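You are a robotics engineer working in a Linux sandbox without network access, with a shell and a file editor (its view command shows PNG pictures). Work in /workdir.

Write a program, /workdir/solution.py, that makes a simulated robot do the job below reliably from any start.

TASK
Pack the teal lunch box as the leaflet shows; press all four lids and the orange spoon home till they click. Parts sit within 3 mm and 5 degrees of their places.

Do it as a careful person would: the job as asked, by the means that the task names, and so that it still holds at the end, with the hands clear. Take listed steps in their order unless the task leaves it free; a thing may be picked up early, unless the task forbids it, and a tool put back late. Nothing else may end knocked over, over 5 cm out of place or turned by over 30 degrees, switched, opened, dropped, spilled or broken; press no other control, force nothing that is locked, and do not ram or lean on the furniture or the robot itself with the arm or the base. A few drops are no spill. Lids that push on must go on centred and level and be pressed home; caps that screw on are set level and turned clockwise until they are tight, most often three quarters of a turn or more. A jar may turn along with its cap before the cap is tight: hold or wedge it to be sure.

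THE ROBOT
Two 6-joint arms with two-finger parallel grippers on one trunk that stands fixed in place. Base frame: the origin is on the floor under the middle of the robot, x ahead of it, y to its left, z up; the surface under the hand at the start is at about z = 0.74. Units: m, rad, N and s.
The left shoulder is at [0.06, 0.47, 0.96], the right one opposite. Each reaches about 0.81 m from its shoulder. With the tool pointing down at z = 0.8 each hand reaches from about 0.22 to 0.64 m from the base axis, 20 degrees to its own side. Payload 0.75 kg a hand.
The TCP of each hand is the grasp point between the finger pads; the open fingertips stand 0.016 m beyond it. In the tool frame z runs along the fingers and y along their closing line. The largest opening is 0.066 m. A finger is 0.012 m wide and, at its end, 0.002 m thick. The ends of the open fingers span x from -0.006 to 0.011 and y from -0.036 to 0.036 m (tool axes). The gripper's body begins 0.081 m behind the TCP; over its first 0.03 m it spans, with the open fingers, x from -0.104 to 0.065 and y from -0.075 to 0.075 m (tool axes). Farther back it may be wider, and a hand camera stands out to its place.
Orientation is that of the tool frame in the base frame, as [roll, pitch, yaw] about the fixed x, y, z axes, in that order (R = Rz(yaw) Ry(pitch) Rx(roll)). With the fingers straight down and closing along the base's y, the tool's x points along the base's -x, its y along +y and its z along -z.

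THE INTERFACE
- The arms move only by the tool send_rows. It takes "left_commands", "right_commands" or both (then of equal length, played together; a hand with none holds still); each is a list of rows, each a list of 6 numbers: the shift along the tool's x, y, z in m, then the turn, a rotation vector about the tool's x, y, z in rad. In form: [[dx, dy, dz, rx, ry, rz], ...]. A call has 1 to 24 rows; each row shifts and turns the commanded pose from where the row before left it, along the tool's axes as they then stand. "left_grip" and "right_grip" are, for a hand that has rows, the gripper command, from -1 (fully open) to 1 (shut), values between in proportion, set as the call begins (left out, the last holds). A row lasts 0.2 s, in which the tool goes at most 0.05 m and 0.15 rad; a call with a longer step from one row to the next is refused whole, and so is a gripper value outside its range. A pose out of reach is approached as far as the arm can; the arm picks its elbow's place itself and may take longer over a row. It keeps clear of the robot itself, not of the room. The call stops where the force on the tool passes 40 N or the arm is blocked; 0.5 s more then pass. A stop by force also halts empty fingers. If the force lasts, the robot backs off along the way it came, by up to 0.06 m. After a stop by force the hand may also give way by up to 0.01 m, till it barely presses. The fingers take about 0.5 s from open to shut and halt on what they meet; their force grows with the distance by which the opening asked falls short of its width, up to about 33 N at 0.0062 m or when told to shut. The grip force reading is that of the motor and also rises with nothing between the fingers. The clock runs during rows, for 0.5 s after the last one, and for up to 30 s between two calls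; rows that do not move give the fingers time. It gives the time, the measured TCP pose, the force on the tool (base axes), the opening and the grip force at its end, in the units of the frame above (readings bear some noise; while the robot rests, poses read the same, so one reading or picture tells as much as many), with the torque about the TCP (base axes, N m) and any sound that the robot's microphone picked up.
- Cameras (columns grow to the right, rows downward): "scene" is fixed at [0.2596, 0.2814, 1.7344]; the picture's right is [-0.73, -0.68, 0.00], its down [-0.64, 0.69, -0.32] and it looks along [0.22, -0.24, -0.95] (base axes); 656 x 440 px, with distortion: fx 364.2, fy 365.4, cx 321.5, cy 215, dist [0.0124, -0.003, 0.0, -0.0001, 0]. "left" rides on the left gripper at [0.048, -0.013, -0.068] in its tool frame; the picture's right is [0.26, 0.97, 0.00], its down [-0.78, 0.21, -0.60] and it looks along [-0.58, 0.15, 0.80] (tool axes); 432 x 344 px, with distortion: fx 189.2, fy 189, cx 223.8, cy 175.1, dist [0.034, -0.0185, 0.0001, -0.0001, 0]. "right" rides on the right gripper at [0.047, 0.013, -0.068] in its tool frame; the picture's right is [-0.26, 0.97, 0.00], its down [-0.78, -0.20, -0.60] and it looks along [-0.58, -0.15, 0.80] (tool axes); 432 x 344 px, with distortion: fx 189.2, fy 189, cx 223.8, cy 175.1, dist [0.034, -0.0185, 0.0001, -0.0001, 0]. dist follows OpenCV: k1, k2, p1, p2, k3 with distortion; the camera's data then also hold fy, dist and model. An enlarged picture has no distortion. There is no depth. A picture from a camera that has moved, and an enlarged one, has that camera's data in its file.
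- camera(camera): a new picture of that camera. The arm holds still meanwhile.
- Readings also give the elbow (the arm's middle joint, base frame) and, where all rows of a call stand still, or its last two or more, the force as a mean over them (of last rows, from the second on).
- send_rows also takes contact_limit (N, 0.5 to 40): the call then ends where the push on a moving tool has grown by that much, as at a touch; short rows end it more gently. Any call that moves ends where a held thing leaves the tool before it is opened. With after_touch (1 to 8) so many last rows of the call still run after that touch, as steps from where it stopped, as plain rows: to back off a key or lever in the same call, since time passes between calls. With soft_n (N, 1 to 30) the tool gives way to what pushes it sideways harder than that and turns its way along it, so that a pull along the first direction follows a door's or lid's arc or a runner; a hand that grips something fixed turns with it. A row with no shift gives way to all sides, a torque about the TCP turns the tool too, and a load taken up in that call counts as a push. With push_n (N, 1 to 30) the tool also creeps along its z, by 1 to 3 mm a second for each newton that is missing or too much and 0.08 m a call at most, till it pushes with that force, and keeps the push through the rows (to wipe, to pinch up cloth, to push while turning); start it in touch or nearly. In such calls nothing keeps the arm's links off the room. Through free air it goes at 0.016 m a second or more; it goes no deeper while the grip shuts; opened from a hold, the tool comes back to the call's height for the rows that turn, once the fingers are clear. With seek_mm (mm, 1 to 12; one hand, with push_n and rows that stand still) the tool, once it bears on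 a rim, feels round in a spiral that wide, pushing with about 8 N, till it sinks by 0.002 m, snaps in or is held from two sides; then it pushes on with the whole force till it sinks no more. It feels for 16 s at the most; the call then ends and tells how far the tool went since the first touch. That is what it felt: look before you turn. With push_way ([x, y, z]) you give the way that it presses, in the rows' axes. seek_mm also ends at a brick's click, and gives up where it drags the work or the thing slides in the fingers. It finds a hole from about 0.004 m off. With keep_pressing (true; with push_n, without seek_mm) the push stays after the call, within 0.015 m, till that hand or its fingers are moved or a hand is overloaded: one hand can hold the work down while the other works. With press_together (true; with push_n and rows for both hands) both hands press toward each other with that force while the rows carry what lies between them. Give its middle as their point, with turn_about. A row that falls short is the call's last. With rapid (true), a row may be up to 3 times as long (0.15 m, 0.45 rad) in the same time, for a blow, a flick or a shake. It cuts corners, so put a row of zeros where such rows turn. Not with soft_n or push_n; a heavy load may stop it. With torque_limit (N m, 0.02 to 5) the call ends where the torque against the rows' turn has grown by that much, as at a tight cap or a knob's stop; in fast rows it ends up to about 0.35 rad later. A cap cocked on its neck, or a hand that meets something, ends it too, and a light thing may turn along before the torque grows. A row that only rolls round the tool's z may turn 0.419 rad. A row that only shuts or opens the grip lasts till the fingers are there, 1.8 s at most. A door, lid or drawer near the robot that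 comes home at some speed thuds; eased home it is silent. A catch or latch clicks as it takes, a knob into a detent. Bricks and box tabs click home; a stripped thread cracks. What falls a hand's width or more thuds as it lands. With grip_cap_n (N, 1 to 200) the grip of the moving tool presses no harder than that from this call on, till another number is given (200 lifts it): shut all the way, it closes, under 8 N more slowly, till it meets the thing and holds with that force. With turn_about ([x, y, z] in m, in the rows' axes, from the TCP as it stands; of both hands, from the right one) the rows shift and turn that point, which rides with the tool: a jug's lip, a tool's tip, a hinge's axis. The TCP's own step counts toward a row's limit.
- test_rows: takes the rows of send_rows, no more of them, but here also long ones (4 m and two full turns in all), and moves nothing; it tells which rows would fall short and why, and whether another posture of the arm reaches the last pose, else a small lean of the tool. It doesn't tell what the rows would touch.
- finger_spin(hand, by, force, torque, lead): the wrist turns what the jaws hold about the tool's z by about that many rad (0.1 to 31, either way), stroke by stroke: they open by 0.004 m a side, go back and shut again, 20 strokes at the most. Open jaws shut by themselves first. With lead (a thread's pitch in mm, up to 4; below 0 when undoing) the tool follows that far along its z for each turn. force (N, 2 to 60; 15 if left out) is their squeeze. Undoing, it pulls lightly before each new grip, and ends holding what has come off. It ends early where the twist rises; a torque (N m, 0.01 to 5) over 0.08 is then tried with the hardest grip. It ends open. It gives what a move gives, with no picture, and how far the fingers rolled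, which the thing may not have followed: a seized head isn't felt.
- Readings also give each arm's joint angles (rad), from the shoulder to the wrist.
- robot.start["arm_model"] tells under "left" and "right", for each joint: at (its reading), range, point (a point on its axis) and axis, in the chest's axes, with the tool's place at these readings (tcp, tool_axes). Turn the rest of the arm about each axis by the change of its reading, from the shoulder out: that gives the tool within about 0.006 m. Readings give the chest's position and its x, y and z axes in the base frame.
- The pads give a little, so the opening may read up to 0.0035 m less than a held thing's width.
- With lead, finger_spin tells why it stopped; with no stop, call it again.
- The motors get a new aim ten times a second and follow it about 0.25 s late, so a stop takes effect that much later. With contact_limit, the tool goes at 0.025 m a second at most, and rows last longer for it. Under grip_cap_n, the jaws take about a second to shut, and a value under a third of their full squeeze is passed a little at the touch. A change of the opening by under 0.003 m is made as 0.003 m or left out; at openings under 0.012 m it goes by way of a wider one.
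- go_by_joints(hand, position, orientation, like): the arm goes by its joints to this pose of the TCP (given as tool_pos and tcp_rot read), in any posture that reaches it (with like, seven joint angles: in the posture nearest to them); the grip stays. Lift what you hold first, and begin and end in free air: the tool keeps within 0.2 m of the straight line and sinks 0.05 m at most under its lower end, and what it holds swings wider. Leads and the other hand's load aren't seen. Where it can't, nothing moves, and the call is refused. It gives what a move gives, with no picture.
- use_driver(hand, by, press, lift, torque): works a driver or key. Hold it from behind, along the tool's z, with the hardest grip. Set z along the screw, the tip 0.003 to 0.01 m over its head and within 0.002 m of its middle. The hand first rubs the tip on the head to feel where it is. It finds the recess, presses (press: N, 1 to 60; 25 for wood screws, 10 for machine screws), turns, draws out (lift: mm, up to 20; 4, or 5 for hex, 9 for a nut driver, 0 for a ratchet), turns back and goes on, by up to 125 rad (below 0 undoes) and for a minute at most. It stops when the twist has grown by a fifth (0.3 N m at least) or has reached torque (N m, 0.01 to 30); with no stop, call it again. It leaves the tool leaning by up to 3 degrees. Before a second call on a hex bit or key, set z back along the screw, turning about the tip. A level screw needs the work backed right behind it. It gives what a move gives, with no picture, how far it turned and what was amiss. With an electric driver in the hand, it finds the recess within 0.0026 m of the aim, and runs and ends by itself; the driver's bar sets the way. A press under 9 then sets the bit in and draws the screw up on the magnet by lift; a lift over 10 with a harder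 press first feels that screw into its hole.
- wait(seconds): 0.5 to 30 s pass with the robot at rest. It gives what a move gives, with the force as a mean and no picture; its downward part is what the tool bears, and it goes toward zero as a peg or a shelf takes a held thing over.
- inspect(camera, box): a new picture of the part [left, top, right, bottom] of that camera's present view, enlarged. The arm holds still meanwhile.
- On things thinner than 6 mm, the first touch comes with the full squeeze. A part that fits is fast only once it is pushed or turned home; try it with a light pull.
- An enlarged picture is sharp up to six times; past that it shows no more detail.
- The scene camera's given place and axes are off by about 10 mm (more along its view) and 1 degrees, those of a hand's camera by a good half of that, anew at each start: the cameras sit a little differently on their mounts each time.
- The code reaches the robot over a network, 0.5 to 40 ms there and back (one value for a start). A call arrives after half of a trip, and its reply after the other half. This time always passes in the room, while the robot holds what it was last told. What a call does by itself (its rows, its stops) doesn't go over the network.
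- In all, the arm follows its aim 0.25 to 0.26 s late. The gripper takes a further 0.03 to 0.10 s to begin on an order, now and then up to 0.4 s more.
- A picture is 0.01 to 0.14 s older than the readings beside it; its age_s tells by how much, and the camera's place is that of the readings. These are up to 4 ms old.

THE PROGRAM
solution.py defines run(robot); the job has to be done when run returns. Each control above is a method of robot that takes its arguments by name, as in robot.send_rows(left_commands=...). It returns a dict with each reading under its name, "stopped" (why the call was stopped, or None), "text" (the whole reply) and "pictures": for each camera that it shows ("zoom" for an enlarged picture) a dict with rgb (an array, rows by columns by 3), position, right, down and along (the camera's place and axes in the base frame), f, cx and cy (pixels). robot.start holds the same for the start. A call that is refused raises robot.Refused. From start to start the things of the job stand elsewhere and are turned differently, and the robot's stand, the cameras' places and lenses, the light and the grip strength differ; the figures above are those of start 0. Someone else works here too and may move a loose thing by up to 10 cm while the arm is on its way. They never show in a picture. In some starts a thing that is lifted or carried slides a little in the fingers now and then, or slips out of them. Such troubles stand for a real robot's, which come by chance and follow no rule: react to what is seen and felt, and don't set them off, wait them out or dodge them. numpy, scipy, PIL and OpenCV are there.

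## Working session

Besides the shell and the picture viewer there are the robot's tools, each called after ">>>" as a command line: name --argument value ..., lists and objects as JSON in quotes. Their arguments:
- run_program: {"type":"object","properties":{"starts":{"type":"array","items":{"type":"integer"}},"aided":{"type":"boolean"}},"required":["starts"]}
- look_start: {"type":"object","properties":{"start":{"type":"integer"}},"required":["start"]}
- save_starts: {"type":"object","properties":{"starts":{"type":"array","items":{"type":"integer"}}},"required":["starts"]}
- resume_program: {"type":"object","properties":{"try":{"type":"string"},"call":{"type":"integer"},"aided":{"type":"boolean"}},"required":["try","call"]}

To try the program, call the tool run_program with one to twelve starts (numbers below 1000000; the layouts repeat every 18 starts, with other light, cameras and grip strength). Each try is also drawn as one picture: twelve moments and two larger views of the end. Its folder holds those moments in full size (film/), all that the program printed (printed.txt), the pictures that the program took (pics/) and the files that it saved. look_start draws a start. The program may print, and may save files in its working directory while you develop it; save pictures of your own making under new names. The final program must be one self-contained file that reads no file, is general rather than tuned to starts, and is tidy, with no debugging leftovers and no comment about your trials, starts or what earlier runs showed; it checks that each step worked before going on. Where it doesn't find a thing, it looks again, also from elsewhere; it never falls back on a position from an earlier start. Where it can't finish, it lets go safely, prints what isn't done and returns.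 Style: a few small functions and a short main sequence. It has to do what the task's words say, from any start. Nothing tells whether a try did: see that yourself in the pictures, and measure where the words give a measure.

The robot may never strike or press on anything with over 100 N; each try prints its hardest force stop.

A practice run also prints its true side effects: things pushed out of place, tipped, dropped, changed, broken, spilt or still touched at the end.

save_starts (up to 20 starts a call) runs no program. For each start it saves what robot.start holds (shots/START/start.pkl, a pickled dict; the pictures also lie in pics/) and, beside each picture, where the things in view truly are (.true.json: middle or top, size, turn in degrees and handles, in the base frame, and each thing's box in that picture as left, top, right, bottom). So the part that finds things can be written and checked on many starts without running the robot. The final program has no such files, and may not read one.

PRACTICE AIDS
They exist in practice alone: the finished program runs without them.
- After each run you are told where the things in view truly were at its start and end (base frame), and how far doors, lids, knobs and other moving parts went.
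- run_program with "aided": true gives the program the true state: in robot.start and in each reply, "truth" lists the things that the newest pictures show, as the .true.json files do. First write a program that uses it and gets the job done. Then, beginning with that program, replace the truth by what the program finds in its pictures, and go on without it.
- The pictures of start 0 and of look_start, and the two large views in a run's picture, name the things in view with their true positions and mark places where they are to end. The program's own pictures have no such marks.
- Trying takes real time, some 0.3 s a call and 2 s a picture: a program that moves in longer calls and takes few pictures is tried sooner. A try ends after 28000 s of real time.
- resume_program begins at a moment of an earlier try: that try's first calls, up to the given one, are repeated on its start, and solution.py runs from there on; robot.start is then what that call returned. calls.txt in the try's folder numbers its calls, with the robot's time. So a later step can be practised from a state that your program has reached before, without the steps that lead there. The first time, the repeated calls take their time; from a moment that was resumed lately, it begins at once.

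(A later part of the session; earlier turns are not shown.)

```bash
cd /workdir; cat src/60_plan.py src/70_work.py
```

```text
# ---------------------------------------------------------------- choosing grips, and a stand for the box

class Grips:
    """Ways to hold a thing: tool poses in its frame, by spot and lean and then by roll. Each spot is x, y, z, yaw and a cost.

    A thing ends square to the pads, whatever the roll with which it was taken.
    """

    def __init__(self, width, spots, leans=(0, -10, 12, 24, 35), rolls=((0, 0),)):
        tools, costs = [], []
        for (x, y, z, yaw, cost), lean, (roll, extra) in product(spots, leans, rolls):
            rotation = about_z(yaw * DEG) @ about_x(roll * DEG) @ about_y(np.pi - lean * DEG)
            tools.append(pose(np.array([x, y, z + 4.8 * np.sin(abs(lean) * DEG)]) * MM - rotation @ TIP, rotation))
            costs.append(cost + extra + (lean / 28) ** 2 + 0.5 * (lean < 0))
        self.tools, self.costs = np.reshape(tools, (-1, len(rolls), 4, 4)), np.reshape(costs, (-1, len(rolls)))
        self.held = self.tools[:, :1]
        self.width, self.wide, self.loose = width * MM, min(max(width + 11, 20) * MM, WIDE_OPEN), max(width + 3, 13) * MM


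def around(tools, thing, place):
    """Those tool poses on a thing at this place, for each of its symmetries."""
    return place @ thing.symmetries @ tools[..., None, :, :]


@dataclass(eq=False)
class Job:
    """One part to pack. Its seat is a pose on its host; the gates are poses on the way in, from the seat."""
    thing: Body
    hand: Hand
    host: Body
    seat: np.ndarray
    grips: Grips
    gates: tuple
    play: float = 1.2 * MM  # how closely the first gate has to be met
    slack: float = 4.5 * MM  # how far beside its seat it may seem to be
    drop: float = 1 * MM  # from how high above its seat it may be let go
    sway: float = 0  # how far it is swayed on its way to the last gate but one, to find its slots
    squeeze: float = 200
    stroke: float = 0  # how far it has to be pressed till it clicks
    held_home: bool = False  # whether it is pressed home before it is let go
    soft: bool = False  # whether nothing guides it to its seat
    covers: bool = False  # whether it hides its seat from the cameras
    rocks: bool = False  # whether it lies rolled aside where it leans on something
    origin: tuple = None  # what it was taken from, and its pose on that
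    clicks: int = 0  # how many clicks had been heard when it was last brought to its seat
    error: float = 0  # how far beside its seat it was seen to lie
    leeway: float = 0  # what is added to the slack, after attempts that have failed
    done: bool = False

    @property
    def place(self):
        return self.host.pose @ self.seat

    def misfit(self):
        """How far the thing is from its place: sideways, upward and in its tilt."""
        thing, relative = self.thing, inv(self.place) @ self.thing.pose
        x, y, z = apply(relative, thing.middle) - thing.middle
        twist = abs(wrap(yaw_of(relative), thing.period)) * thing.radius * (thing.period > np.pi / 2)
        return np.hypot(np.hypot(x, y), 0.5 * twist), z, np.arccos(min(relative[2, 2], 1))

    def clicked(self):
        return self.stroke > 0 and self.hand.robot.clicks > self.clicks

    def seated(self, slack):
        aside, height, tilt = self.misfit()
        return aside < slack + self.leeway and height < self.stroke + 3.5 * MM and tilt < 6 * DEG

    def settle(self, height=0):
        """Sets the thing upright in the map, so high above its seat."""
        thing = self.thing
        thing.local = flat(*apply(thing.local, thing.middle)[:2], self.seat[2, 3] + height, yaw_of(thing.local))


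def crowding(bodies, tools, hull, drop):
    """What it costs that the gripper comes close to bodies, and how far above these tool poses it has to stay."""
    middle = tools[..., :3, 3].reshape(-1, 3).mean(0)
    rise, near = (Relief(bodies, middle, margin).depth(tools, hull).clip(0) for margin in (0.7 * MM, 3.5 * MM))
    return 2 * (rise / drop) ** 2 + UNFIT * (rise > drop) + np.minimum((near - rise) / (8 * MM), 2), rise


def clearing(bench, thing, margin):
    """The least shift after which nothing comes within margin of a lying thing; none if there is no such room."""
    shifts = np.array(sorted(grid((90 * MM, 90 * MM, 0), 4 * MM), key=norm))
    points = apply(raised(thing.pose, 1.5 * MM), thing.pieces[0].edges(8 * MM))
    heights = Relief(bench.standing(but=thing), thing.pose[:3, 3], margin).at(points + shifts[:, None])
    return shifts[(heights < points[:, 2]).all(1).argmax()]


def pick_costs(bench, job):
    tools, packed = around(job.grips.tools, job.thing, job.thing.pose), bench.box in job.thing.chain()
    hull = job.hand.hull(job.grips.loose if packed else job.grips.wide)
    cost, rise = crowding(bench.standing(but=job.thing), tools, hull, job.drop if packed and not job.soft else 1.5 * MM)
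    return cost + job.hand.strain(tools, fine=False) + job.grips.costs[..., None], rise


def place_costs(bench, job, tools, leeway=0):
    return crowding(bench.standing(but=job.thing), tools, job.hand.hull(job.grips.loose - leeway), job.drop + leeway)


def choose_grip(bench, job):
    """The grip that serves best both to take a thing and to put it in, and how it then holds the thing."""
    grips, (taking, rises) = job.grips, pick_costs(bench, job)
    tools = around(grips.held, job.thing, job.place)
    totals = taking + (place_costs(bench, job, tools)[0] + job.hand.strain(tools)).min(2, keepdims=True)
    best = grip, roll, symmetry = np.unravel_index(totals.argmin(), totals.shape)
    if totals[best] >= UNFIT:
        job.thing.found = False
        raise Trouble("no grip reaches both the thing and its place")
    job.thing.local = job.thing.local @ job.thing.symmetries[symmetry]
    return raised(grips.tools[grip, roll], rises[best]), raised(grips.held[grip, 0], rises[best])


def choose_seat(bench, job):
    """Which way round a held thing goes in best, and how far above its seat the fingers have to let go."""
    tools, inward = around(inv(job.thing.local), job.thing, job.place), job.hand.shoulder - job.place[:3, 3]
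    cost, rise = place_costs(bench, job, tools, (1 if job.soft else 3) * MM)
    cost = cost + job.hand.strain(pose(0.012 * inward) @ tools, fine=False)
    best = (cost - 0.3 * tools[:, :3, 0] @ job.hand.tool.pose[:3, 0]).argmin()
    if cost[best] >= UNFIT:
        raise BadHold("its place can't be reached as it is held")
    return job.thing.symmetries[best], rise[best]


def rehearse(bench, jobs):
    """Packs the box in thought. Gives for each job its tool poses in the box's frame, and their costs apart from the reach."""
    before, options = [(job.thing.local, job.thing.parent) for job in jobs], []
    for job in jobs:
        tools = around(job.grips.held, job.thing, job.place)
        costs = pick_costs(bench, job)[0].min((1, 2), keepdims=True) + place_costs(bench, job, tools)[0]
        options.append((inv(bench.box.pose) @ tools[costs < UNFIT], costs[costs < UNFIT]))
        job.thing.local, job.thing.parent = job.seat, job.host
    for job, (local, parent) in zip(jobs, before):
        job.thing.local, job.thing.parent = local, parent
    return options


def free_stands(bench):
    """The poses to which the box can be slid in a straight way, its present one first."""
    box, relief = bench.box, Relief(bench.standing(but=bench.box), bench.box.pose[:3, 3], 5 * MM)
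    steps = grid((0.22, 0.09, 90 * DEG), (0.012, 0.008, 6 * DEG))
    steps, rim = steps[steps[:, 0] < 0.03], Piece(block((-113, 113), (-78, 78), (2, 3))).edges(20 * MM)
    for share in (1, 0.8, 0.6, 0.4, 0.2):
        stands = np.tile(box.pose, (len(steps), 1, 1))
        stands[:, :2, 3] += share * steps[:, :2]
        stands[:, :3, :3] = Rotation.from_euler("z", share * steps[:, 2:]).as_matrix() @ box.pose[:3, :3]
        steps = steps[relief.depth(stands, rim * (0.93 + 0.07 * share, 0.93 + 0.07 * share, 1)) < 0]
    return np.array([moved(box.pose, np.array([x, y, 0, 0, 0, yaw])) for x, y, yaw in [(0, 0, 0), *steps]])


def choose_stand(bench, jobs):
    """A better stand for the box, with the hand and the grip to slide it there; None if it stands well enough."""
    box, stands = bench.box, free_stands(bench)
    totals, urgent = np.zeros(len(stands)), list(takewhile(lambda job: job.hand is jobs[0].hand, jobs))
    for job, (tools, costs) in zip(jobs, rehearse(bench, jobs)):
        best = np.min([np.full(len(stands), UNFIT)] + [cost + job.hand.strain(stands @ tool) for tool, cost in zip(tools, costs)], 0)
        totals += best + 2 * UNFIT * (best == UNFIT) if job is jobs[0] else np.minimum(best, 20) * (1 if job in urgent else 0.35)
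    grips, slides = HANDLE_GRIPS if bench.lid.parent is box else WALL_GRIPS, []
    tools, others = grips.tools[:, 0], [thing for thing in bench.standing() if thing is not box]
    costs = grips.costs[:, 0] + crowding(others, box.pose @ tools, bench.left.hull(grips.wide), 2 * MM)[0]
    for hand in bench.hands:
        ways = costs + sum(hand.strain(place @ tools, fine=False) for place in (box.pose, stands[:, None]))
        effort = 2.5 + 0.5 * len(bench.family(box)) + ways.min(1) + np.abs([yaw_of(stand @ inv(box.pose)) for stand in stands])
        best = (totals + effort + 9 * UNFIT * (effort >= UNFIT)).argmin()
        if effort[best] < UNFIT:
            slides.append((totals[best] + effort[best], (hand, tools[ways[best].argmin()], grips, stands[best])))
    return min([(totals[0], None)] + slides, key=lambda entry: entry[0])[1]


WALL_GRIPS = Grips(3, [(x, y, 48, yaw, 0) for x in (-75, -35, 35, 75) for y in (-77.5, 77.5) for yaw in (0, 180)]
                   + [(x, y, 48, yaw, 0) for x in (-112.5, 112.5) for y in (-40, 48) for yaw in (90, 270)])
HANDLE_GRIPS = Grips(16, [(0, 0, 64, yaw, 0) for yaw in (0, 180)])


# ---------------------------------------------------------------- moving and looking

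VIEWS = ((0.55, 65, 0), (0.42, 72, 25), (0.42, 55, -25), (0.45, 85, 0))  # distance, elevation and bearing


def above(bench, hand, tool, margin, gap):
    """That tool pose over the given one in which hand and load stay gap above all that is within margin of them."""
    depth = Relief(bench.standing(), tool[:3, 3], margin).depth(tool, hand.hull())
    return raised(tool, max(depth + gap, 0))


def travel(bench, hand, goal):
    """Goes to goal over the top of all things."""
    tops = [apply(thing.pose, thing.points)[:, 2].max() for thing in bench.standing() if thing.radius < 0.3]
    ceiling, hull = max(tops + [TABLE + 0.06]) + 0.032, hand.hull()
    start, end = (raised(tool, max(ceiling - apply(tool, hull)[:, 2].min(), 0)) for tool in (hand.tool.pose, goal))
    hand.trim[:] = 0
    hand.go(start, end, goal, speed=FAST)
    hand.restart()


def snap(eyes, *things):
    """Pictures by these eyes; one that is far from the things takes a close-up of them."""
    points = np.vstack([apply(thing.pose, thing.points) for thing in things])
    return {eye: eye.picture(points if norm(points.mean(0) - eye.tool.pose[:3, 3]) > 0.2 else None) for eye in eyes}


def watch(bench, hand):
    """Takes an empty hand aside, to where its camera has the box in view."""
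    goal = hand.view(bench.box.pose[:3, 3] + (0, 0, 0.12), 0.39, 29)
    if not hand.load and norm(offset(hand.tool.pose, goal)[:3]) > 0.04:
        travel(bench, hand, goal)
        if bench.box.found:
            bench.adjust(snap([hand], bench.box), bench.box)


def viewpoints(bench, middle, overhead):
    """Gives one eye after another that has middle in view: the overhead one on demand, then the nearer empty hand from several sides."""
    for hand in bench.hands:
        watch(bench, hand)
    if overhead:
        yield bench.overhead
    hand = min(bench.hands, key=lambda hand: norm(hand.shoulder - middle) + (hand.load is not None))
    hand.grip(WIDE_OPEN)
    for view in VIEWS:
        travel(bench, hand, hand.view(middle, *view))
        yield hand


def identify(bench, thing, pictures, middle, reach, likely, least):
    """Looks for a thing in one picture: first in the likely places, then anywhere within reach of middle."""
    picture, = pictures.values()
    likely = [place for place in likely if len(bench.vacant(thing, place[None, :3, 3]))]
    if not bench.choose(thing, pictures, likely, STANDING, 0.4):
        bench.choose(thing, pictures, bench.candidates(thing, picture, middle, reach), ROUGH + thing.askew, least)
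    if thing.found and thing.radius > 0.1:
        bench.adjust(pictures, loose={thing: STANDING if likely else ROUGH})


def seek(bench, things, middle, reach, holders=()):
    """Looks for things around middle from one viewpoint after another. Holders gives likely places, by a thing's name.

    Some look alike, so all are first only rated, and those that show most clearly then claim their places first.
    """
    size = min(thing.radius for thing in things)
    for eye in viewpoints(bench, middle, overhead=size > 0.13):
        pictures = {eye: eye.picture(middle + grid((1, 1, 0), 1) * (reach + size / 2))}
        for thing, match in bench.adjust(pictures).items():
            thing.found &= not (thing in things and match.count > 20 and match.share < 0.4)
        for least in (np.inf, 0.55)[len(things) == 1:]:
            for thing in sorted(things, key=lambda thing: -thing.clarity):
                if not thing.found:
                    identify(bench, thing, pictures, middle, reach, dict(holders).get(thing.name, ()), least)
        loose = [thing for thing in bench.standing() if bench.box not in thing.chain()]
        for one, other in combinations(loose, 2):
            if one.resembles(other) and {one, other} & set(things):
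                bench.tell_apart((one, other), pictures[eye])
        if all(thing.found for thing in things):
            return True
    return False


def find_again(bench, thing):
    """Looks for a thing that is not where the map has it: nearby first, then farther around."""
    thing.attach(None)
    thing.found, middle, yaw = False, thing.pose[:3, 3] * (1, 1, 0) + (0, 0, TABLE), yaw_of(thing.pose)
    if not any(seek(bench, [thing], middle, reach) for reach in (0.13, 0.3)):
        raise Trouble(f"the {thing.name} is not to be found")
    if (thing.ends > 1 or thing in bench.trays) and np.cos(yaw_of(thing.pose) - yaw) < 0:
        thing.local = thing.local @ at(yaw=180)
    if thing not in [bench.box] + bench.trays:
        inside = (np.abs(inv(bench.box.pose) @ thing.pose)[:2, 3] < (0.11, 0.075)).all()
        thing.attach(bench.box if inside else min(bench.trays, key=lambda tray: norm((tray.pose - thing.pose)[:3, 3])))


def take_stock(bench):
    """Looks from above whether all things are where the map has them, and finds those that aren't."""
    for hand in bench.hands:
        watch(bench, hand)
    for base in [bench.box] + bench.trays:
        pictures = snap([bench.overhead], base)
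        matches = bench.adjust(pictures, base) if base.found else {}
        if total(matches, bench.family(base)).share < 0.35:
            find_again(bench, base)
            pictures = snap([bench.overhead], base)
            matches = bench.adjust(pictures, base)
        for thing in bench.family(base)[1:]:
            if thing in matches and matches[thing].count > 25 and matches[thing].share < 0.25 and base in bench.trays:
                place = bench.nudged(thing, pictures[bench.overhead], thing.local)
                thing.found = bench.choose(thing, pictures, [place], STANDING, 0.4) > 0
    for thing in bench.kit:
        if not thing.found:
            find_again(bench, thing)


def require(bench, matches, thing, least):
    """Counts a thing as lost unless it and what it carries have shown in the pictures."""
    if max(matches[thing].share, total(matches, bench.family(thing)).share) < least:
        thing.found = False
        raise Trouble(f"the {thing.name} is not where it was")


# ---------------------------------------------------------------- handling things

FIRM = 36  # N, the hardest push for a part that clicks


def take(bench, hand, thing, grip, grips, squeeze=200):
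    """Grips a thing, after two looks from close by."""
    watch(bench, bench.other(hand))
    hand.grip(WIDE_OPEN)
    travel(bench, hand, above(bench, hand, thing.pose @ grip, 25 * MM, 25 * MM))
    for first in (True, False):
        pictures = snap([hand], thing)
        require(bench, bench.adjust(pictures, thing), thing, 0.4)
        if thing.ends > 1 and bench.choose(thing, pictures, [thing.local, thing.local @ at(yaw=180)], PACKED, lead=10) > 1:
            raise Trouble(f"the {thing.name} lies the other way round")
        gate = above(bench, hand, raised(thing.pose @ grip, 10 * MM), 7 * MM, 6 * MM)
        if first or hand.miss(gate, TIP) > 2 * MM:
            hand.approach(raised(gate, 12 * MM), gate, thing.pose @ grip, TIP, 2 * MM)
    hand.grip(grips.loose if bench.box in thing.chain()[1:] else grips.wide)
    if not hand.lower(TIP, thing.pose @ grip) or hand.miss(thing.pose @ grip, TIP) > 4 * MM:
        raise Trouble(f"the fingers did not get down to the {thing.name}")
    hand.grip(0, squeeze)
    if not hand.holds(grips.width):
        thing.found = False
        raise Trouble(f"the fingers did not close on the {thing.name} as they should")


def let_go(bench, hand, grips):
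    """Opens the fingers a little, and draws them up along their pads till they are clear."""
    held = hand.width
    for more in (4 * MM, 7 * MM):
        if hand.width < held + 2.5 * MM:
            hand.grip(max(grips.loose, held + more))
    hand.load, across = None, hand.tool.pose[:3, 1]
    hand.shift(pose(14 * MM * ((0, 0, 1) - across[2] * across)) @ hand.tool.pose, TIP)
    hand.go(above(bench, hand, hand.tool.pose, 10 * MM, 20 * MM))


def stand_box(bench, jobs):
    """Slides the box by its wall to where both hands reach their places in it, unless it stands there."""
    box, slide = bench.box, choose_stand(bench, jobs)
    if slide:
        hand, grip, grips, stand = slide
        try:
            take(bench, hand, box, grip, grips)
            box.attach(hand.tool)
            goal = stand @ inv(box.local)
            hand.go(goal)
            hand.go(pose((goal - hand.tool.pose)[:3, 3]) @ goal)  # the box's drag holds the soft arm back
        finally:
            box.local, box.parent = flat(*box.pose[:2, 3], TABLE, yaw_of(box.pose)), None
            hand.relax()
            let_go(bench, hand, grips)
        find_again(bench, box)


def fetch(bench, job):
    """Takes a thing and lifts it clear."""
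    hand, thing = job.hand, job.thing
    grip, hold = choose_grip(bench, job)
    take(bench, hand, thing, grip, job.grips, job.squeeze)
    job.done = False
    leans = job.rocks and thing.parent in bench.trays and clearing(bench, thing, 2.5 * MM).any()
    away = clearing(bench, thing, 10 * MM) if leans else np.zeros(3)
    if thing.parent in bench.trays:
        job.origin = thing.parent, inv(thing.parent.pose) @ pose(away) @ thing.pose
    miss = apply(inv(hand.tool.pose) @ thing.pose @ grip, TIP) - TIP
    square, tray = thing.pose @ hold @ pose(-miss * (1, 0, 1)), thing.parent
    thing.local, thing.parent, hand.load = pose(miss * (1, 0, 1)) @ inv(hold), hand.tool, thing
    if abs(grip[2, 1] - hold[2, 1]) > 0.05 and tray in bench.trays:
        hand.go(square, speed=SLOW)  # what is taken askew jams in its holder; at full stretch the tray comes along a little
        tray.local = pose((apply(hand.tool.pose, TIP) - apply(square, TIP)) * (1, 1, 0)) @ tray.local
    hand.go(raised(hand.tool.pose, 25 * MM), speed=SLOW)
    if away.any():
        raise BadHold(f"the {thing.name} lay against something, and has to be laid flat first")


def check_load(bench, job):
    """Sees how the held thing lies in the fingers and to its host. A host that it covers is taken as it was last seen."""
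    hand, thing, base = job.hand, job.thing, job.host.chain()[-1]
    if not hand.holds(job.grips.width):
        raise Trouble(f"the {thing.name} has slipped out")
    pictures = snap([*bench.hands] + [bench.overhead] * job.covers, base, thing)
    fixed = [base, bench.other(hand), bench.overhead] * job.covers
    matches = bench.adjust(pictures, base, fixed=fixed)
    if matches[thing].share < 0.7 and bench.has_slid(hand, pictures):
        bench.adjust(pictures, base, fixed=fixed)
        raise Trouble(f"the {thing.name} has slid in the fingers")
    if not job.covers or job.misfit()[1] > 18 * MM:
        require(bench, matches, base, 0.25)


def aim(bench, job, tool, step, onward, play):
    """Brings the held thing to a step from its seat, and looks whether it is there."""
    hand = job.hand
    for _ in range(3):
        spot = apply(job.thing.local, job.thing.middle)
        hand.approach(above(bench, hand, raised(tool(step), 12 * MM), 4 * MM, 8 * MM), tool(step), tool(onward), spot, play)
        check_load(bench, job)
        if hand.miss(tool(step), spot) < 1.4 * play:
            break


def insert(bench, job):
    """Brings the held thing to its first gate, and lowers it through the others. Tells whether it has got to its seat."""
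    hand, thing, (way_round, rise) = job.hand, job.thing, choose_seat(bench, job)
    far_end = at(yaw=180 * (thing.ends > 1 and job.place[:3, 0] @ (job.place[:3, 3] - hand.shoulder) < 0))
    end = pose((0, 0, rise + (1.5 if job.soft else -1.5) * MM))
    steps = [far_end @ step @ far_end for step in job.gates] + [end]  # the far end first, so that no joint has to turn back

    def tool(step):
        return job.place @ step @ way_round @ inv(thing.local)

    clear = raised(steps[0], (above(bench, hand, tool(steps[0]), 6 * MM, 6 * MM) - tool(steps[0]))[2, 3])
    onward = steps[2] if len(steps) > 2 else raised(end, 4 * MM)
    aim(bench, job, tool, clear, clear if job.soft else onward, 2.5 * MM)
    for _ in range(3 if job.soft else 1):
        aim(bench, job, tool, steps[0], onward, job.play)
        spot, way, free = apply(thing.local, thing.middle), [tool(step) for step in steps[1:]], True
        if job.sway:
            hand.lower(spot, *way[:-3])
            hand.wriggle(spot, way[-3], job.sway * job.place[:3, 1])
        if way:
            free = hand.lower(spot, *way[-2 * (job.sway > 0):])
            check_load(bench, job)
        aside, height, tilt = job.misfit()
        if aside < 1.2 * MM or not free:
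            break
    most = (job.drop if job.soft and free else rise) + job.stroke + 4.5 * MM
    return aside < (2.3 * MM + job.leeway if job.soft else job.slack) and height < most and (tilt < 1.1 * DEG or not job.covers)


def deliver(bench, job):
    """Puts the held thing on its seat, and lets go."""
    hand, thing, job.clicks = job.hand, job.thing, bench.robot.clicks
    watch(bench, bench.other(hand))
    if job.covers:
        require(bench, bench.adjust(snap([bench.other(hand), bench.overhead], job.host), job.host), job.host, 0.4)
    hover = job.place @ (job.gates or [at()])[0] @ choose_seat(bench, job)[0] @ inv(thing.local)
    travel(bench, hand, above(bench, hand, hover, 25 * MM, 32 * MM))
    check_load(bench, job)
    if not insert(bench, job) and not job.clicked():
        raise Trouble(f"the {thing.name} did not go down on to its seat")
    if job.held_home:
        hand.press(FIRM, apply(thing.local, thing.middle))
        if not job.clicked():
            raise Trouble(f"the {thing.name} did not click")
    elif not job.soft:
        hand.relax()
    thing.attach(job.host)
    job.settle(job.stroke * (not job.clicked()))
    let_go(bench, hand, job.grips)


def check_seat(bench, job):
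    """Looks where a thing has come to lie; from straight above too, if nothing guides it."""
    thing, base = job.thing, job.host.chain()[-1]
    job.hand.grip(WIDE_OPEN)
    matches = bench.adjust(snap(bench.hands, base), base, {thing: RELEASED})
    if job.clicked():
        thing.local, job.done = job.seat @ at(yaw=yaw_of(inv(job.seat) @ thing.local) / DEG * (thing.period < np.pi)), True
        return
    require(bench, matches, thing, 0.3)
    if job.soft and job.seated(8 * MM):
        job.settle()
        travel(bench, job.hand, job.hand.view(apply(thing.pose, thing.middle), 0.2, 88))
        bench.adjust(snap([job.hand], base), base, {thing: STANDING})
        job.error = job.misfit()[0]
    if not job.seated(job.slack):
        raise Trouble(f"the {thing.name} does not sit right")
    if not job.stroke:
        job.settle()
        job.done = True


def tamp(bench, job):
    """Presses a thing home with the shut fingertips."""
    hand, thing = job.hand, job.thing
    top = apply(thing.pose, (*apply(job.grips.tools[0, 0], TIP)[:2], thing.points[:, 2].max()))
    goal = pose(top - apply(hand.tool.pose, TIP)) @ hand.tool.pose
    hand.grip(0)
    hand.approach(raised(goal, 22 * MM), raised(goal, 10 * MM), goal, TIP, 1.5 * MM)
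    hand.lower(TIP, goal)
    hand.press(FIRM, TIP)
    hand.go(above(bench, hand, hand.tool.pose, 10 * MM, 20 * MM))


def put_back(bench, job):
    """Sets the held thing down where it came from."""
    host, seat = job.origin
    deliver(bench, replace(job, host=host, seat=seat, gates=(at(z=22),), slack=4.5 * MM, sway=0, stroke=0, held_home=False, covers=False))


def carry_back(bench, job):
    """Takes the held thing to above where it came from."""
    hand, (host, seat) = job.hand, job.origin
    travel(bench, hand, raised(pose((host.pose @ seat - job.thing.pose)[:3, 3]) @ hand.tool.pose, 0.07))


def recover(bench, job):
    """After a mishap: frees the hand from what it touches, and finds what has been lost."""
    hand, thing = job.hand, job.thing
    slipped = hand.load and not hand.holds(job.grips.width)
    if slipped:
        thing.attach(None)
        hand.load, thing.found = None, False
    if hand.load:
        tilt = np.cross(thing.pose[:3, 2], (0, 0, 1)).clip(-0.1, 0.1)
        if job.sway and job.misfit()[0] < 10 * MM:  # what is wedged askew comes free when its low end is raised
            hand.go(raised(about(thing.pose[:3, 3], turn(tilt)), norm(tilt) * thing.radius) @ hand.tool.pose, speed=SLOW)
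        hand.go(above(bench, hand, raised(hand.tool.pose, 10 * MM), 6 * MM, 10 * MM))
    else:
        hand.grip(max(hand.width + 3 * MM, job.grips.loose))
        hand.go(above(bench, hand, raised(hand.tool.pose, 30 * MM), 10 * MM, 20 * MM))
    if slipped and job.misfit()[0] < 10 * MM:
        hand.grip(WIDE_OPEN)
        thing.attach(job.host)
        bench.choose(thing, snap(bench.hands, job.host), [raised(job.seat, job.stroke)], RELEASED, 0.65)
    lost = not all(other.found for other in bench.kit)
    if hand.load and (lost or job.covers):
        carry_back(bench, job)
    if lost:
        take_stock(bench)


def attempt(bench, job, rest, anew):
    """Tries once to get a part on to its seat. If it is still held, it is first set down and taken anew on demand."""
    if job.hand.load and anew:
        with suppress(BadHold):
            put_back(bench, job)
    if not job.hand.load and (anew or not job.seated(job.slack)):
        stand_box(bench, [job] + rest)
        fetch(bench, job)
    if job.hand.load:
        deliver(bench, job)
    check_seat(bench, job)
    for _ in range(2):
        if not job.done:
            tamp(bench, job)
            check_seat(bench, job)
    if not job.done:
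        raise BadHold(f"the {job.thing.name} does not click")


def pack(bench, job, rest):
    """Gets one part on to its seat, in as many attempts as it takes. The rest are the jobs still to come."""
    mishap = None
    for number in range(12):
        try:
            if mishap:
                recover(bench, job)
            attempt(bench, job, rest, anew=isinstance(mishap, BadHold) or number % 4 == 3)
            return
        except Trouble as trouble:
            print(f"{job.thing.name}: {trouble}")
            mishap, job.leeway = trouble, 0.2 * MM * number * job.soft
    raise Trouble(f"the {job.thing.name} could not be packed")
```

```bash
cd /workdir; cat src/80_jobs.py src/90_main.py
```

```text
# ---------------------------------------------------------------- the leaflet

def list_jobs(bench):
    """The parts in the leaflet's order, with their places in the box. Its y leads to the side with the three rings."""
    box, lid, left, right = bench.box, bench.lid, bench.left, bench.right
    rolls = ((0, 0), (5, 1), (-5, 1), (10, 4), (-10, 4), (16, 9), (-16, 9))

    def along(z, *spots):
        return [(x, 0, z, yaw, cost) for x, cost in spots for yaw in (0, 180)]

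    def divider(name, shape, seat, spots, gates, **symmetry):
        grips = Grips(3, along(30, *spots), (0, 12, 24, 35, 43, 51), rolls)
        return Job(bench.add(name, shape, thin=True, **symmetry), right, box, seat, grips, gates, play=0.8 * MM, drop=15 * MM, sway=2.2 * MM)

    jobs = [divider("long divider", divider_shape(221, (3, 9, 35, 41)), at(0, 12.5, 4.3), ((-20, 0), (-55, 0.8), (65, 1)),
                    (at(-2.2, 0, 61, tilt=2), at(-1.8, 0, 56, tilt=2), at(1.2, 0, 49, tilt=2), at(0.8, 0, 39, tilt=2), at(z=29)), ends=2)]
    jobs += [divider("short divider", divider_shape(86), at(x, -32.5, 4.3, 90), ((0, 0), (16, 0.5), (-16, 0.5), (30, 1.5), (-30, 1.5)),
                     (at(2, 0, 56), at(2, 0, 50), at(-1, 0, 49), at(z=36), at(z=27)), period=180) for x in (6, 38)]
    pots = {colour: bench.add(f"{colour} {filling} pot", pot_shape(colour), 15)
            for colour, filling in (("green", "guacamole"), ("red", "salsa"), ("yellow", "queso"))}
    jobs += [Job(pot, left, box, at(x, 45, 4.3), Grips(48.5, [(0, 0, 25, 0, 0)]), (at(z=12),), drop=4 * MM)
             for pot, x in zip(pots.values(), (-70, 0, 70))]
    jobs += [Job(bench.add(f"{colour} pot lid", pot_lid_shape(colour), 15), left, pot, at(z=32), Grips(57, [(0, 0, 2.5, 0, 0)]),
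                 (at(z=24),), play=0.8 * MM, stroke=4 * MM) for colour, pot in pots.items()]
    roll = Grips(36, [(x, 0, 18, 0, abs(x) / 3) for x in (0, -12, 12)])
    jobs += [Job(bench.add("foil burrito", burrito_shape(), 180), left, box, at(-53.2, y, 4.3), roll,
                 (), play=0.7 * MM, slack=7 * MM, drop=40 * MM, squeeze=5, soft=True, rocks=True) for y in (-54.3, -10.8)]
    jobs += [Job(bench.add("blue ice pack", ice_shape(), 180), left, box, at(22, -32.5, 4.3, 90), Grips(20, [(0, 0, 37, 0, 0)]),
                 (at(z=50),), slack=2.3 * MM, drop=10 * MM, soft=True),
             Job(bench.add("mandarin", mandarin_shape(), 15), left, box, at(75.2, -32.5, 4.3), Grips(50, [(0, 0, 14, 0, 0)]),
                 (at(z=56),), slack=2.3 * MM, drop=10 * MM, squeeze=5, soft=True)]
    return jobs + [Job(lid, right, box, at(z=52), Grips(16, along(12, (0, 0), (15, 1), (-15, 1)), rolls=rolls[:3]),
                       (at(z=9),), play=0.6 * MM, stroke=1 * MM, held_home=True, covers=True),
                   Job(bench.add("orange spoon", spoon_shape()), right, lid, at(21.2, -50, 9),
                       Grips(12, along(3, (-20, 0), (-10, 0.5), (-30, 0.5)), rolls=rolls[:3]), (at(z=13),), play=0.7 * MM, slack=2.2 * MM, stroke=9 * MM, held_home=True)]


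def survey(bench, jobs):
    """Finds the box, the board and the tray, and the parts on these."""
    for hand in bench.hands:
        stops = viewpoints(bench, bench.box.pose[:3, 3] - (0, 0.1 * hand.sign, 0), overhead=True)
        if not (hand.find_mount() or any(hand.find_mount() for _ in stops)):
            raise Trouble(f"the {hand.side} camera does not see its fingers")
    if not any(seek(bench, [bench.box], bench.box.pose[:3, 3], reach) for reach in (0.16, 0.3)):
        raise Trouble("the box is not to be found")
    for hand, name, width, colour in ((bench.left, "board", 228, "wood"), (bench.right, "tray", 268, "dark")):
        tray, parts = bench.add(name, tray_shape(width, colour), 180), [job.thing for job in jobs if job.hand is hand]
        if not any(seek(bench, [tray], bench.box.pose[:3, 3] - (0.04, 0.28 * hand.sign, 0), reach) for reach in (0.12, 0.2)):
            raise Trouble(f"the {name} is not to be found")
        tray.local = max((tray.local @ turned for turned in tray.symmetries), key=lambda place: place[0, 1])
        bench.trays.append(tray)
        surroundings = bench.add("surroundings", surroundings_shape(width, -hand.sign))
        surroundings.parent, surroundings.found = tray, True
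        holders = {"long divider": [tray.pose @ at(0, 85, 4, yaw) for yaw in (0, 180)],
                   "short divider": [tray.pose @ at(x, 142, 4) for x in (60, -60)]}
        if not any(seek(bench, parts, tray.pose[:3, 3], reach, holders) for reach in (0.18, 0.3)):
            raise Trouble("not found: " + ", ".join(part.name for part in parts if not part.found))
        for one, twin in combinations(parts, 2):
            if one.name == twin.name:
                one.local, twin.local = sorted((one.local, twin.local), key=lambda place: norm(place[:3, 3] - hand.shoulder))
        for part in parts:
            part.attach(tray)
    for hand in bench.hands:
        bench.adjust(snap([hand], bench.box))


# ---------------------------------------------------------------- the whole job

def give_up(bench, job):
    """Sets down what is still held: on the place that it came from if that can be done, or else gently beside it."""
    hand = job.hand
    with suppress(Trouble):
        recover(bench, job)
        if hand.load:
            put_back(bench, job)
    if hand.load:
        carry_back(bench, job)
        clearance = -Relief(bench.standing(), hand.tool.pose[:3, 3], 0).depth(hand.tool.pose, hand.hull())
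        hand.lower(TIP, raised(hand.tool.pose, -clearance))
        let_go(bench, hand, job.grips)


def run(robot):
    bench = Bench(robot)
    jobs = list_jobs(bench)
    try:
        survey(bench, jobs)
        for number, job in enumerate(jobs):
            pack(bench, job, jobs[number + 1:])
    except Trouble as trouble:
        print(f"Giving up: {trouble}.")
    for job in jobs:
        if job.hand.load is job.thing:
            with suppress(Trouble):
                give_up(bench, job)
    for hand in bench.hands:
        with suppress(Trouble):
            watch(bench, hand)
    undone = [job.thing.name for job in jobs if not job.done or job.error > 3 * MM]
    print("Not done: " + ", ".join(undone) if undone else "The lunch box is packed and closed.")
```

```bash
cd /workdir; cat src/20_shapes.py src/50_bench.py
```

```text
# ---------------------------------------------------------------- shapes, in mm from the middle of a thing's foot

class Piece:
    """A convex solid. If it has a colour, its outline is looked for, from the height floor up.

    Within its halo, the edges of other things can't be told from its own.
    """

    def __init__(self, points, colour=None, solid=True, floor=-np.inf, halo=0):
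        self.points, self.colour, self.floor, self.halo = np.vstack(points) * MM, colour, floor * MM, halo * MM
        self.middle = (self.points.min(0) + self.points.max(0)) / 2
        self.radius = norm(self.points - self.middle, axis=1).max()
        self.planes = np.unique(ConvexHull(self.points).equations.round(7), axis=0) if solid else None

    def edges(self, spacing):
        """Points along the solid's edges, and across its faces."""
        pairs = {tuple(sorted(pair)) for face in ConvexHull(self.points).simplices for pair in combinations(face, 2)}
        return np.vstack([np.linspace(a, b, int(norm(b - a) / spacing) + 2) for a, b in self.points[list(pairs)]])

    def cut(self, depths):
        """Its part in front of a plane, given how far its points lie before that."""
        front, back = depths > 0, depths <= 0
        share = (depths[front, None] / (depths[front, None] - depths[back]))[..., None]
        crossings = self.points[front, None] * (1 - share) + self.points[back] * share
        return np.vstack([self.points[front], crossings.reshape(-1, 3)])

    def corners(self, pixels):
        return cv2.convexHull(pixels.astype(np.float32), returnPoints=False)[:, 0]

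    def hides(self, eye, points, foreign):
        rays = points - eye
        hidden = norm(np.cross(rays, self.middle - eye), axis=1) < (self.radius + self.halo) * norm(rays, axis=1)
        normals = self.planes[:, :3]
        slope = rays[hidden] @ normals.T + 1e-12
        crossing = -(normals @ eye + self.planes[:, 3] + 0.3 * MM - self.halo * foreign[hidden, None]) / slope
        hidden[hidden] = np.where(slope < 0, crossing, 0).max(1) < np.where(slope > 0, crossing, 1).min(1).clip(max=1)
        return hidden


class Line(Piece):
    """A closed edge, with its colour on the left as seen from above."""

    def __init__(self, points, colour):
        super().__init__(points, colour, solid=False)

    def cut(self, depths):
        ahead, deeper = np.roll(self.points, -1, 0), np.roll(depths, -1)
        crossings = self.points + (ahead - self.points) * (depths / (depths - deeper + 1e-12))[:, None]
        return np.stack([self.points, crossings], 1)[np.c_[depths > 0, depths * deeper < 0]]

    def corners(self, pixels):
        return np.arange(len(pixels))[::-1]


class Face(Line):
    """The rim of a face, which shows only from the front."""

    def corners(self, pixels):
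        return super().corners(pixels)[:None if cv2.contourArea(pixels.astype(np.float32), oriented=True) < 0 else 1]


class Space(Piece):
    """Room to be kept out of, which hides nothing."""

    def hides(self, eye, points, foreign):
        return np.zeros(len(points), bool)


class Body(Frame):
    """A thing. It looks the same after a turn by period degrees; if ends is 2, only details tell one end from the other.

    A thin one may lean, or hang high, in what holds it.
    """

    def __init__(self, name, pieces, period=360, ends=1, thin=False):
        super().__init__(np.eye(4))
        self.askew = spread(0, 0, 1.5, 2.5, 2.5, 0) * thin
        self.clarity = 0  # how well it showed when it was last looked for
        self.name, self.pieces, self.period, self.ends, self.found = name, pieces, period * DEG, ends, False
        self.symmetries = np.array([at(yaw=yaw) for yaw in range(0, 360, period)])
        self.points = np.vstack([piece.points for piece in pieces])
        self.radius = norm(self.points[:, :2], axis=1).max()
        self.middle = np.array([0, 0, self.points[:, 2].max() / 2])

    def resembles(self, other):
        """Whether both are round and of one colour."""
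        return max(self.period, other.period) < 90 * DEG and self.pieces[0].colour == other.pieces[0].colour


def circle(radius, z, x=0, y=0):
    angles = np.arange(48) * np.pi / 24
    return np.c_[x + radius * np.cos(angles), y + radius * np.sin(angles), np.full(48, z)]


def rounded(length, width, radius, z):
    angles = (np.arange(4)[:, None] + np.linspace(0, 1, 4)).ravel() * np.pi / 2
    centres = np.repeat([(1, 1), (-1, 1), (-1, -1), (1, -1)], 4, axis=0) * (length / 2 - radius, width / 2 - radius)
    return np.c_[centres + radius * np.c_[np.cos(angles), np.sin(angles)], np.full(16, z)]


def slab(length, width, radius, *levels):
    """A rounded block; each level is a height and how far the sides stand in there."""
    return [rounded(length - 2 * inset, width - 2 * inset, max(radius - inset, 0.1), z) for z, inset in levels]


def lathe(*levels):
    return [circle(radius, z) for z, radius in levels]


def block(xs, ys, zs):
    return list(product(xs, ys, zs))


def box_shape():
    pieces = [Piece(slab(228, 158, 5.6, (1, 0), (57.8, 0.2)), "teal", solid=False, floor=15),
              Line(rounded(227.6, 157.6, 5.4, 57.8), "bright"), Line(rounded(222.4, 152.4, 2.8, 57.8)[::-1], "bright"),
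              Line(rounded(222.4, 152.4, 2.8, 57.8)[::-1], "lit"), Line(rounded(227.6, 157.6, 5.4, 0.5), "any"), Piece(block((-111, 111), (-76, 76), (0, 4)))]
    for side in (1, -1):
        pieces += [Piece(block([111 * side], (-77, 77), (0, 57.8)) + block([113.8 * side], (-74, 74), (0, 57.8))),
                   Piece(block((-112, 112), [76 * side], (0, 57.8)) + block((-109, 109), [78.8 * side], (0, 57.8))),
                   Piece(block((107 * side, 111 * side), (8, 17), (4, 50))),
                   Piece(block((17.5 + 16 * side, 26.5 + 16 * side), (-76, -72), (4, 50)))]
    return pieces + [Line(circle(r, z, x, 45), "any") for x in (-70, 0, 70) for r, z in ((23.25, 4.3), (25.06, 8.1))]


def divider_shape(length, ribs=()):
    half = length / 2
    top = [(-half, -1.5, 46), (half, -1.5, 46), (half, 1.5, 46), (-half, 1.5, 46)]
    return ([Piece(block((-half, half), (-1.5, 1.5), (0, 46)), "cream"), Line(top, "bright")]
            + [Piece(block((x - 1, x + 1), (-5.5, -1), (0, 39)), "any") for x in ribs])


def box_lid_shape():
    clips = [block((30 * end, 38 * end), (-50 + 6.3 * side, -50 + 9.3 * side), (9, 17.6)) for end in (1, -1) for side in (1, -1)]
    return [Piece(slab(232, 162, 7.7, (6, 0.5), (6.5, 0), (8.5, 0), (9, 0.5)), "teal", halo=2.5),
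            Line(rounded(231.4, 161.4, 7.4, 8.7), "bright"), Line(rounded(231.6, 161.6, 7.5, 6.2), "bright"),
            Piece(slab(222, 152, 4, (0, 2), (2, 0), (6, 0))), Line(rounded(220, 150, 4, 1), "any"),
            Piece(slab(89.7, 16.1, 2.5, (9, 0), (25, 0), (26.4, 0.6), (27, 2)), "cream"),
            Piece(block((-50.4, -47), (-59, -41), (9, 16.3)), "cream")] + [Piece(clip, "cream") for clip in clips]


def spoon_shape():
    bowl = np.vstack(lathe((0, 4), (1.5, 8.2), (4, 11.7), (7.5, 14.9), (9.3, 16))) * (1.36, 1, 1) + (45.3, 0, 0)
    return [Piece(block((-66.6, 25), (-5.9, 5.9), (0.2, 9.8)), "orange"), Piece(bowl, "orange")]


def pot_shape(colour):
    return [Piece(lathe((0, 21.2), (1.2, 22.4), (39.3, 25), (40, 24.4)), colour)]


def pot_lid_shape(colour):
    return [Piece(lathe((0, 28.5), (10, 28.5), (11, 27.5)), colour)]


def burrito_shape():
    """A roll of rounded square section with flat ends. Only its upper part looks silver; the rest mirrors what is around it."""
    unit, turned = circle(1, 0)[:, [2, 0, 1]], (-1, -1, 1)
    square = np.sign(unit) * np.abs(unit) ** 0.72 * (0, 17.7, 18.2)
    rim = 0.83 * square + (49.7, 0, 18)
    half = np.vstack([square + (39.5, 0, 18), rim, (52.9, 0, 18)])
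    silver = np.vstack([radius * unit + (x, 0, 21) for x, radius in ((43, 15), (48, 13), (50, 9))])
    return [Space([half, half * turned], "any"), Face([rim], "any"), Face([rim * turned], "any"), Piece([silver, silver * turned], "foil")]


def ice_shape():
    return [Piece(slab(72, 20, 3, (0, 3), (0.9, 0.9), (3, 0), (42, 0), (44.1, 0.9), (45, 3)), "blue")]


def mandarin_shape():
    return [Piece(lathe(*zip((0, 2, 6, 12, 18, 25, 31, 35, 37), (12, 18, 22.6, 24.85, 25, 24.2, 21.5, 16, 10))), "orange")]


def tray_shape(width, colour):
    rims = [block((side * width / 2, side * (width / 2 - 6)), (-168, 168), (0, 11)) for side in (1, -1)]
    rims += [block((4 - width / 2, width / 2 - 4), (side * 172, side * 166), (0, 11)) for side in (1, -1)]
    return [Piece(slab(width, 344, 14, (1, 0), (9, 0)), colour, solid=False), Piece(slab(width, 344, 14, (0, 0), (4, 0))), *map(Space, rims)]


def surroundings_shape(width, inward):
    """Around a tray whose y leads away from the robot: the table's edge, the leaflet behind it, and others' things beside it."""
    along = (-inward * (width / 2 + 200), inward * (width / 2 + 300))
    blocks = [block(along, (-400, -205), (0, 3)), block((along[0], -inward * (width / 2 + 40)), (-172, 210), (0, 60))]
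    return [Space(corners) for corners in blocks + [block(along, (207 + 20 * k, 400), (0, 60 + 60 * k)) for k in range(4)]]


def finger_section(side, behind):
    """The corners of a finger so far behind its tip, in the tool's axes and with the fingers shut."""
    return block((-1.04 - 0.34 * behind, 8.6 + 0.206 * behind),
                 (side * (0.1 + 0.088 * behind), side * (1.6 + 0.43 * behind)), [16 - behind])


def finger_shape(side):
    return [Piece(finger_section(side, 0) + finger_section(side, 34), "dark"),
            Piece(block((-15, 18), (side * 1, side * 19), [-16]) + block((-33, 30), (side * 2, side * 28), (-34, -66)))]


def forearm_shape():
    return [Piece(block((-45, 45), (-45, 45), (-40, 340)))]


def palm_shape():
    return [Piece(block((-104, 65), (-75, 75), (-130, -81))), Piece(block((-45, 45), (-45, 45), (-260, -130)))]


# ---------------------------------------------------------------- the map

PACKED, STANDING = spread(1, 1, 0, 0, 0, 0.5), spread(2.5, 2.5, 0, 0, 0, 1)
ASTRAY, ROUGH = spread(4, 4, 0, 0, 0, 3), spread(8, 8, 0, 0, 0, 5)
FIXED = np.zeros(6)
HELD, RELEASED = spread(1.5, 0.7, 1.5, 1, 2, 1), spread(2, 2, 2, 2, 2, 3)


class Relief:
    """How high the bodies, each widened by margin, stand around a spot."""

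    CELL, SIZE = 0.5 * MM, 1500

    def __init__(self, bodies, middle, margin):
        self.corner, self.heights = middle[:2] - self.CELL * self.SIZE / 2, np.full((self.SIZE, self.SIZE), TABLE, np.float32)
        slices = []
        for points in (apply(body.pose, piece.points) for body in bodies for piece in body.pieces if piece.planes is not None):
            slices += [points[points[:, 2] > level - 0.6 * MM] for level in np.unique(points[:, 2].round(3))]
        for points in sorted(slices, key=lambda points: points[:, 2].min()):
            hull = cv2.convexHull(self.cells(points))
            cv2.fillConvexPoly(self.heights, hull, float(points[:, 2].min()))
            cv2.polylines(self.heights, [hull], True, float(points[:, 2].min()), max(1, round(2 * margin / self.CELL)))

    def cells(self, points):
        return np.round((points[..., :2] - self.corner) / self.CELL).astype(np.int32)

    def at(self, points):
        cells = self.cells(points).clip(0, self.SIZE - 1)
        return self.heights[cells[..., 1], cells[..., 0]]

    def depth(self, poses, points):
        """For each pose, how far it would have to rise for all its points to be free."""
        world = apply_each(poses, points)
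        return (self.at(world) - world[..., 2]).max(-1)


class Bench:
    """The two hands, and the map of the things that they have found."""

    def __init__(self, robot):
        self.robot = Link(robot)
        self.hands = self.left, self.right = Hand(self.robot, "left"), Hand(self.robot, "right")
        self.overhead = Overhead(self.robot)
        self.kit, self.trays = [], []
        self.box, self.lid = self.add("teal lunch box", box_shape(), ends=2), self.add("lunch box lid", box_lid_shape(), ends=2)
        self.box.local = flat(0.45, 0.03, TABLE)  # where the search for it begins

    def add(self, *details, **more):
        self.kit.append(Body(*details, **more))
        return self.kit[-1]

    def other(self, hand):
        return self.left if hand is self.right else self.right

    def things(self):
        return [thing for thing in self.kit if all(frame.found for frame in thing.chain())]

    def family(self, thing):
        """A thing and all that it carries."""
        return [other for other in self.kit if thing in other.chain()]

    def standing(self, but=None):
        """The things that no hand holds, without one of them and what it carries."""
        return [thing for thing in self.things() if not {but, self.left.tool, self.right.tool} & set(thing.chain())]

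    def scene(self):
        return self.things() + [part for hand in self.hands for part in hand.parts + [hand.forearm]]

    def align(self, eye, pictures, marks):
        """Shifts a tool's pose to where its picture of the marks, and the others' pictures of its load, roughly fit."""
        own = pictures[eye]
        sights = [(own, trace(own, marks, self.scene()), -1)]
        sights += [(other, trace(other, [eye.load], self.scene()), 1) for other in pictures.values() if eye.load and other is not own]
        depths = [own.project(apply(line.body.pose, line.points))[1] for _, lines, _ in sights for line in lines]
        if depths:
            depth, (shift, tilt) = np.median(np.concatenate(depths)), 2.4 * eye.spread()[[0, 3]]
            across, step = np.hypot(shift, tilt * depth), 3 * depth / own.f
            shifts = grid((across, across, shift), (step, step, 0.02 * depth)) @ eye.camera.pose[:3, :3].T
            eye.tool.local = pose(best_shifts(sights, shifts, 3, across / 2.4)[0][0]) @ eye.tool.local

    def nudged(self, thing, picture, place):
        """A place for a standing thing, shifted by up to a finger's width to where the thing roughly fits a picture."""
        before, thing.local = thing.local, place
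        lines = trace(picture, self.family(thing), self.scene())
        if lines:
            step = max(1.5 * picture.project(thing.pose[:3, 3])[1] / picture.f, 0.8 * MM)
            shift = best_shifts([(picture, lines, 1)], grid((12 * MM, 12 * MM, 0), step), 2.5, 7 * MM)[0][0]
            place = place @ inv(thing.pose) @ pose(shift) @ thing.pose
        thing.local = before
        return place

    def adjust(self, pictures, focus=None, loose=(), fixed=()):
        """Fits the map and the cameras to pictures, given by eye. The loose things come with the doubt in their poses."""
        things, eyes = self.things(), sorted((eye for eye in pictures if eye not in fixed), key=lambda eye: eye.load is not None)
        marks = [thing for thing in self.standing() if not focus or focus.chain()[-1] in thing.chain()]
        loose = {**{eye.load: HELD for eye in eyes if eye.load}, **({focus: ASTRAY + focus.askew} if focus else {}), **dict(loose)}
        guess = Guess({**{thing: PACKED if thing.parent else STANDING for thing in things}, **loose,
                       **{thing: FIXED for thing in things if thing in fixed}, **{eye.tool: eye.spread() for eye in eyes}})
        bodies, results = things + [finger for eye in eyes if eye.load for finger in eye.fingers], []
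        for twist in (0, 1.3, -1.3):
            guess.undo()
            for eye in eyes:
                eye.tool.local = moved(eye.tool.local, twist * eye.spread() * np.r_[0, 0, 0, eye.tool.pose[:3, 2]])
                self.align(eye, pictures, marks)
                if focus and focus not in fixed and eye is eyes[0] and twist >= 0:
                    focus.local = self.nudged(focus, pictures[eye], focus.local)
            matches = fit(pictures.values(), bodies, self.scene(), guess, ((24, 3), (10, 2), (5, 1), (2, 0)))
            whole = total(matches, {*marks, *loose})
            results.append((total(matches, things).merit - 1.5 * surprise(guess.offsets()), whole, matches, guess.present()))
            if whole.share > 0.8:
                break
        _, whole, matches, poses = max(results, key=lambda result: result[0])
        if whole.all_hits < 12 or whole.share < 0.38:
            guess.undo()
            return {thing: Match() for thing in things}
        guess.restore(poses)
        for thing, before in zip(things, guess.poses):
            match = total(matches, self.family(thing))
            if match.share < (0.25 if thing in loose else 0.6 + 3 / (match.count + 1)):
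                thing.local = before
        for eye in eyes:
            eye.trust(np.clip(2.4 - 3.3 * whole.share, 0, 0.6))
        return matches

    def vacant(self, thing, spots):
        """Those of the spots where nothing else stands, nor a twin close by, at the height of what is there."""
        others = self.standing(but=thing)
        spots = np.c_[spots[:, :2], Relief(others, spots.mean(0), 5 * MM).at(spots)]
        for twin in [other for other in others if other.name == thing.name]:
            spots = spots[norm(spots - twin.pose[:3, 3], axis=1) > 25 * MM]
        return spots[spots[:, 2] < TABLE + 6 * MM]

    def candidates(self, thing, picture, middle, reach):
        """The few poses, upright and within reach of middle, in which a thing's outline lies best on a picture."""
        step = max(2.5 * MM, 2.2 * picture.project(middle)[1] / picture.f)
        spots = self.vacant(thing, middle[:2] + grid((reach, reach), step))
        spots, family = spots[picture.contains(picture.project(spots)[0])], self.family(thing)
        trials, chosen, before = [], [], thing.local
        for yaw in np.arange(0, thing.period / thing.ends, 1.5 * step / thing.radius) if len(spots) else ():
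            thing.local = flat(*middle, yaw)
            lines = trace(picture, [body for body in family if body is thing or body.radius > 0.1], family, spacing=3, crop=False)
            shifts, scores = best_shifts([(picture, lines, 1)], spots - middle, 2.5)
            trials += [(score, flat(*(middle + shift), yaw)) for shift, score in zip(shifts[:60], scores)]
        for score, thing.local in sorted(trials, key=lambda trial: -trial[0])[:600]:
            if score > 0.2 and len(chosen) < 12 and all(norm((thing.local - other)[:3, 3]) > 12 * MM for _, other in chosen):
                chosen.append((score + 0.15 * tint(picture, thing), thing.local))
        thing.local, chosen = before, sorted(chosen, key=lambda trial: -trial[0])[:4]
        return [place @ at(yaw=180 * end) for _, place in chosen for end in range(thing.ends)]

    def choose(self, thing, pictures, places, doubt=ROUGH, least=0.55, lead=0):
        """Puts a thing into the map at that one of the places where it fits pictures best; the first has a lead.

        Gives the number of that place, from 1, or 0 if the thing has less than the least share of hits there.
        """
        results, family, before = [], self.family(thing), (thing.local, thing.found)
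        thing.found = True
        for number, thing.local in enumerate(places, 1):
            guess = Guess({thing: doubt, **{eye.tool: eye.spread() for eye in pictures}})
            match = total(fit(pictures.values(), family, self.scene(), guess), family)
            colour = np.mean([tint(picture, thing) for picture in pictures.values()])
            results.append((match.merit + 6 * colour + lead * (number == 1), match.share + 0.1 * colour, number, guess.present()))
            guess.undo()
        _, thing.clarity, number, poses = max(results, key=lambda result: result[0], default=(0, 0, 0, ()))
        if thing.clarity < least:
            thing.local, thing.found = before
            return 0
        guess.restore(poses)
        return number

    def tell_apart(self, pair, picture):
        """Lets two things that look alike trade places in the map, if a picture fits better that way."""
        before, places, merits = Guess(dict.fromkeys(pair, FIXED)), [thing.pose for thing in pair], []
        for order in (places, places[::-1]):
            for thing, place in zip(pair, order):
                thing.local = self.nudged(thing, picture, thing.local @ inv(thing.pose) @ place)
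            merits.append(total(fit([picture], pair, self.scene(), Guess(dict.fromkeys(pair, ASTRAY))), pair).merit)
        if merits[1] < merits[0] + 4:
            before.undo()

    def has_slid(self, hand, pictures):
        """Tells whether a load has slid or swung between the fingers, and if so follows it in the map."""
        thing, before, axes, trials = hand.load, hand.load.local, hand.tool.pose[:3, :3], []
        shifts = grid((21 * MM, 0, 21 * MM), 1.5 * MM) @ axes.T
        for swing in range(-24, 25, 6):
            thing.local = about(TIP, about_y(swing * DEG)) @ before
            sights = [(picture, trace(picture, [thing], self.scene()), 1) for picture in pictures.values()]
            best, scores = best_shifts(sights, shifts, 2.5, 20 * MM)
            trials.append((scores[0] - abs(swing) / 400, pose(best[0] @ axes) @ thing.local))
        thing.local, trials = before, sorted(trials, key=lambda trial: -trial[0])
        return self.choose(thing, pictures, [before] + [place for _, place in trials[:3]], HELD, 0.4, lead=22) > 1
```

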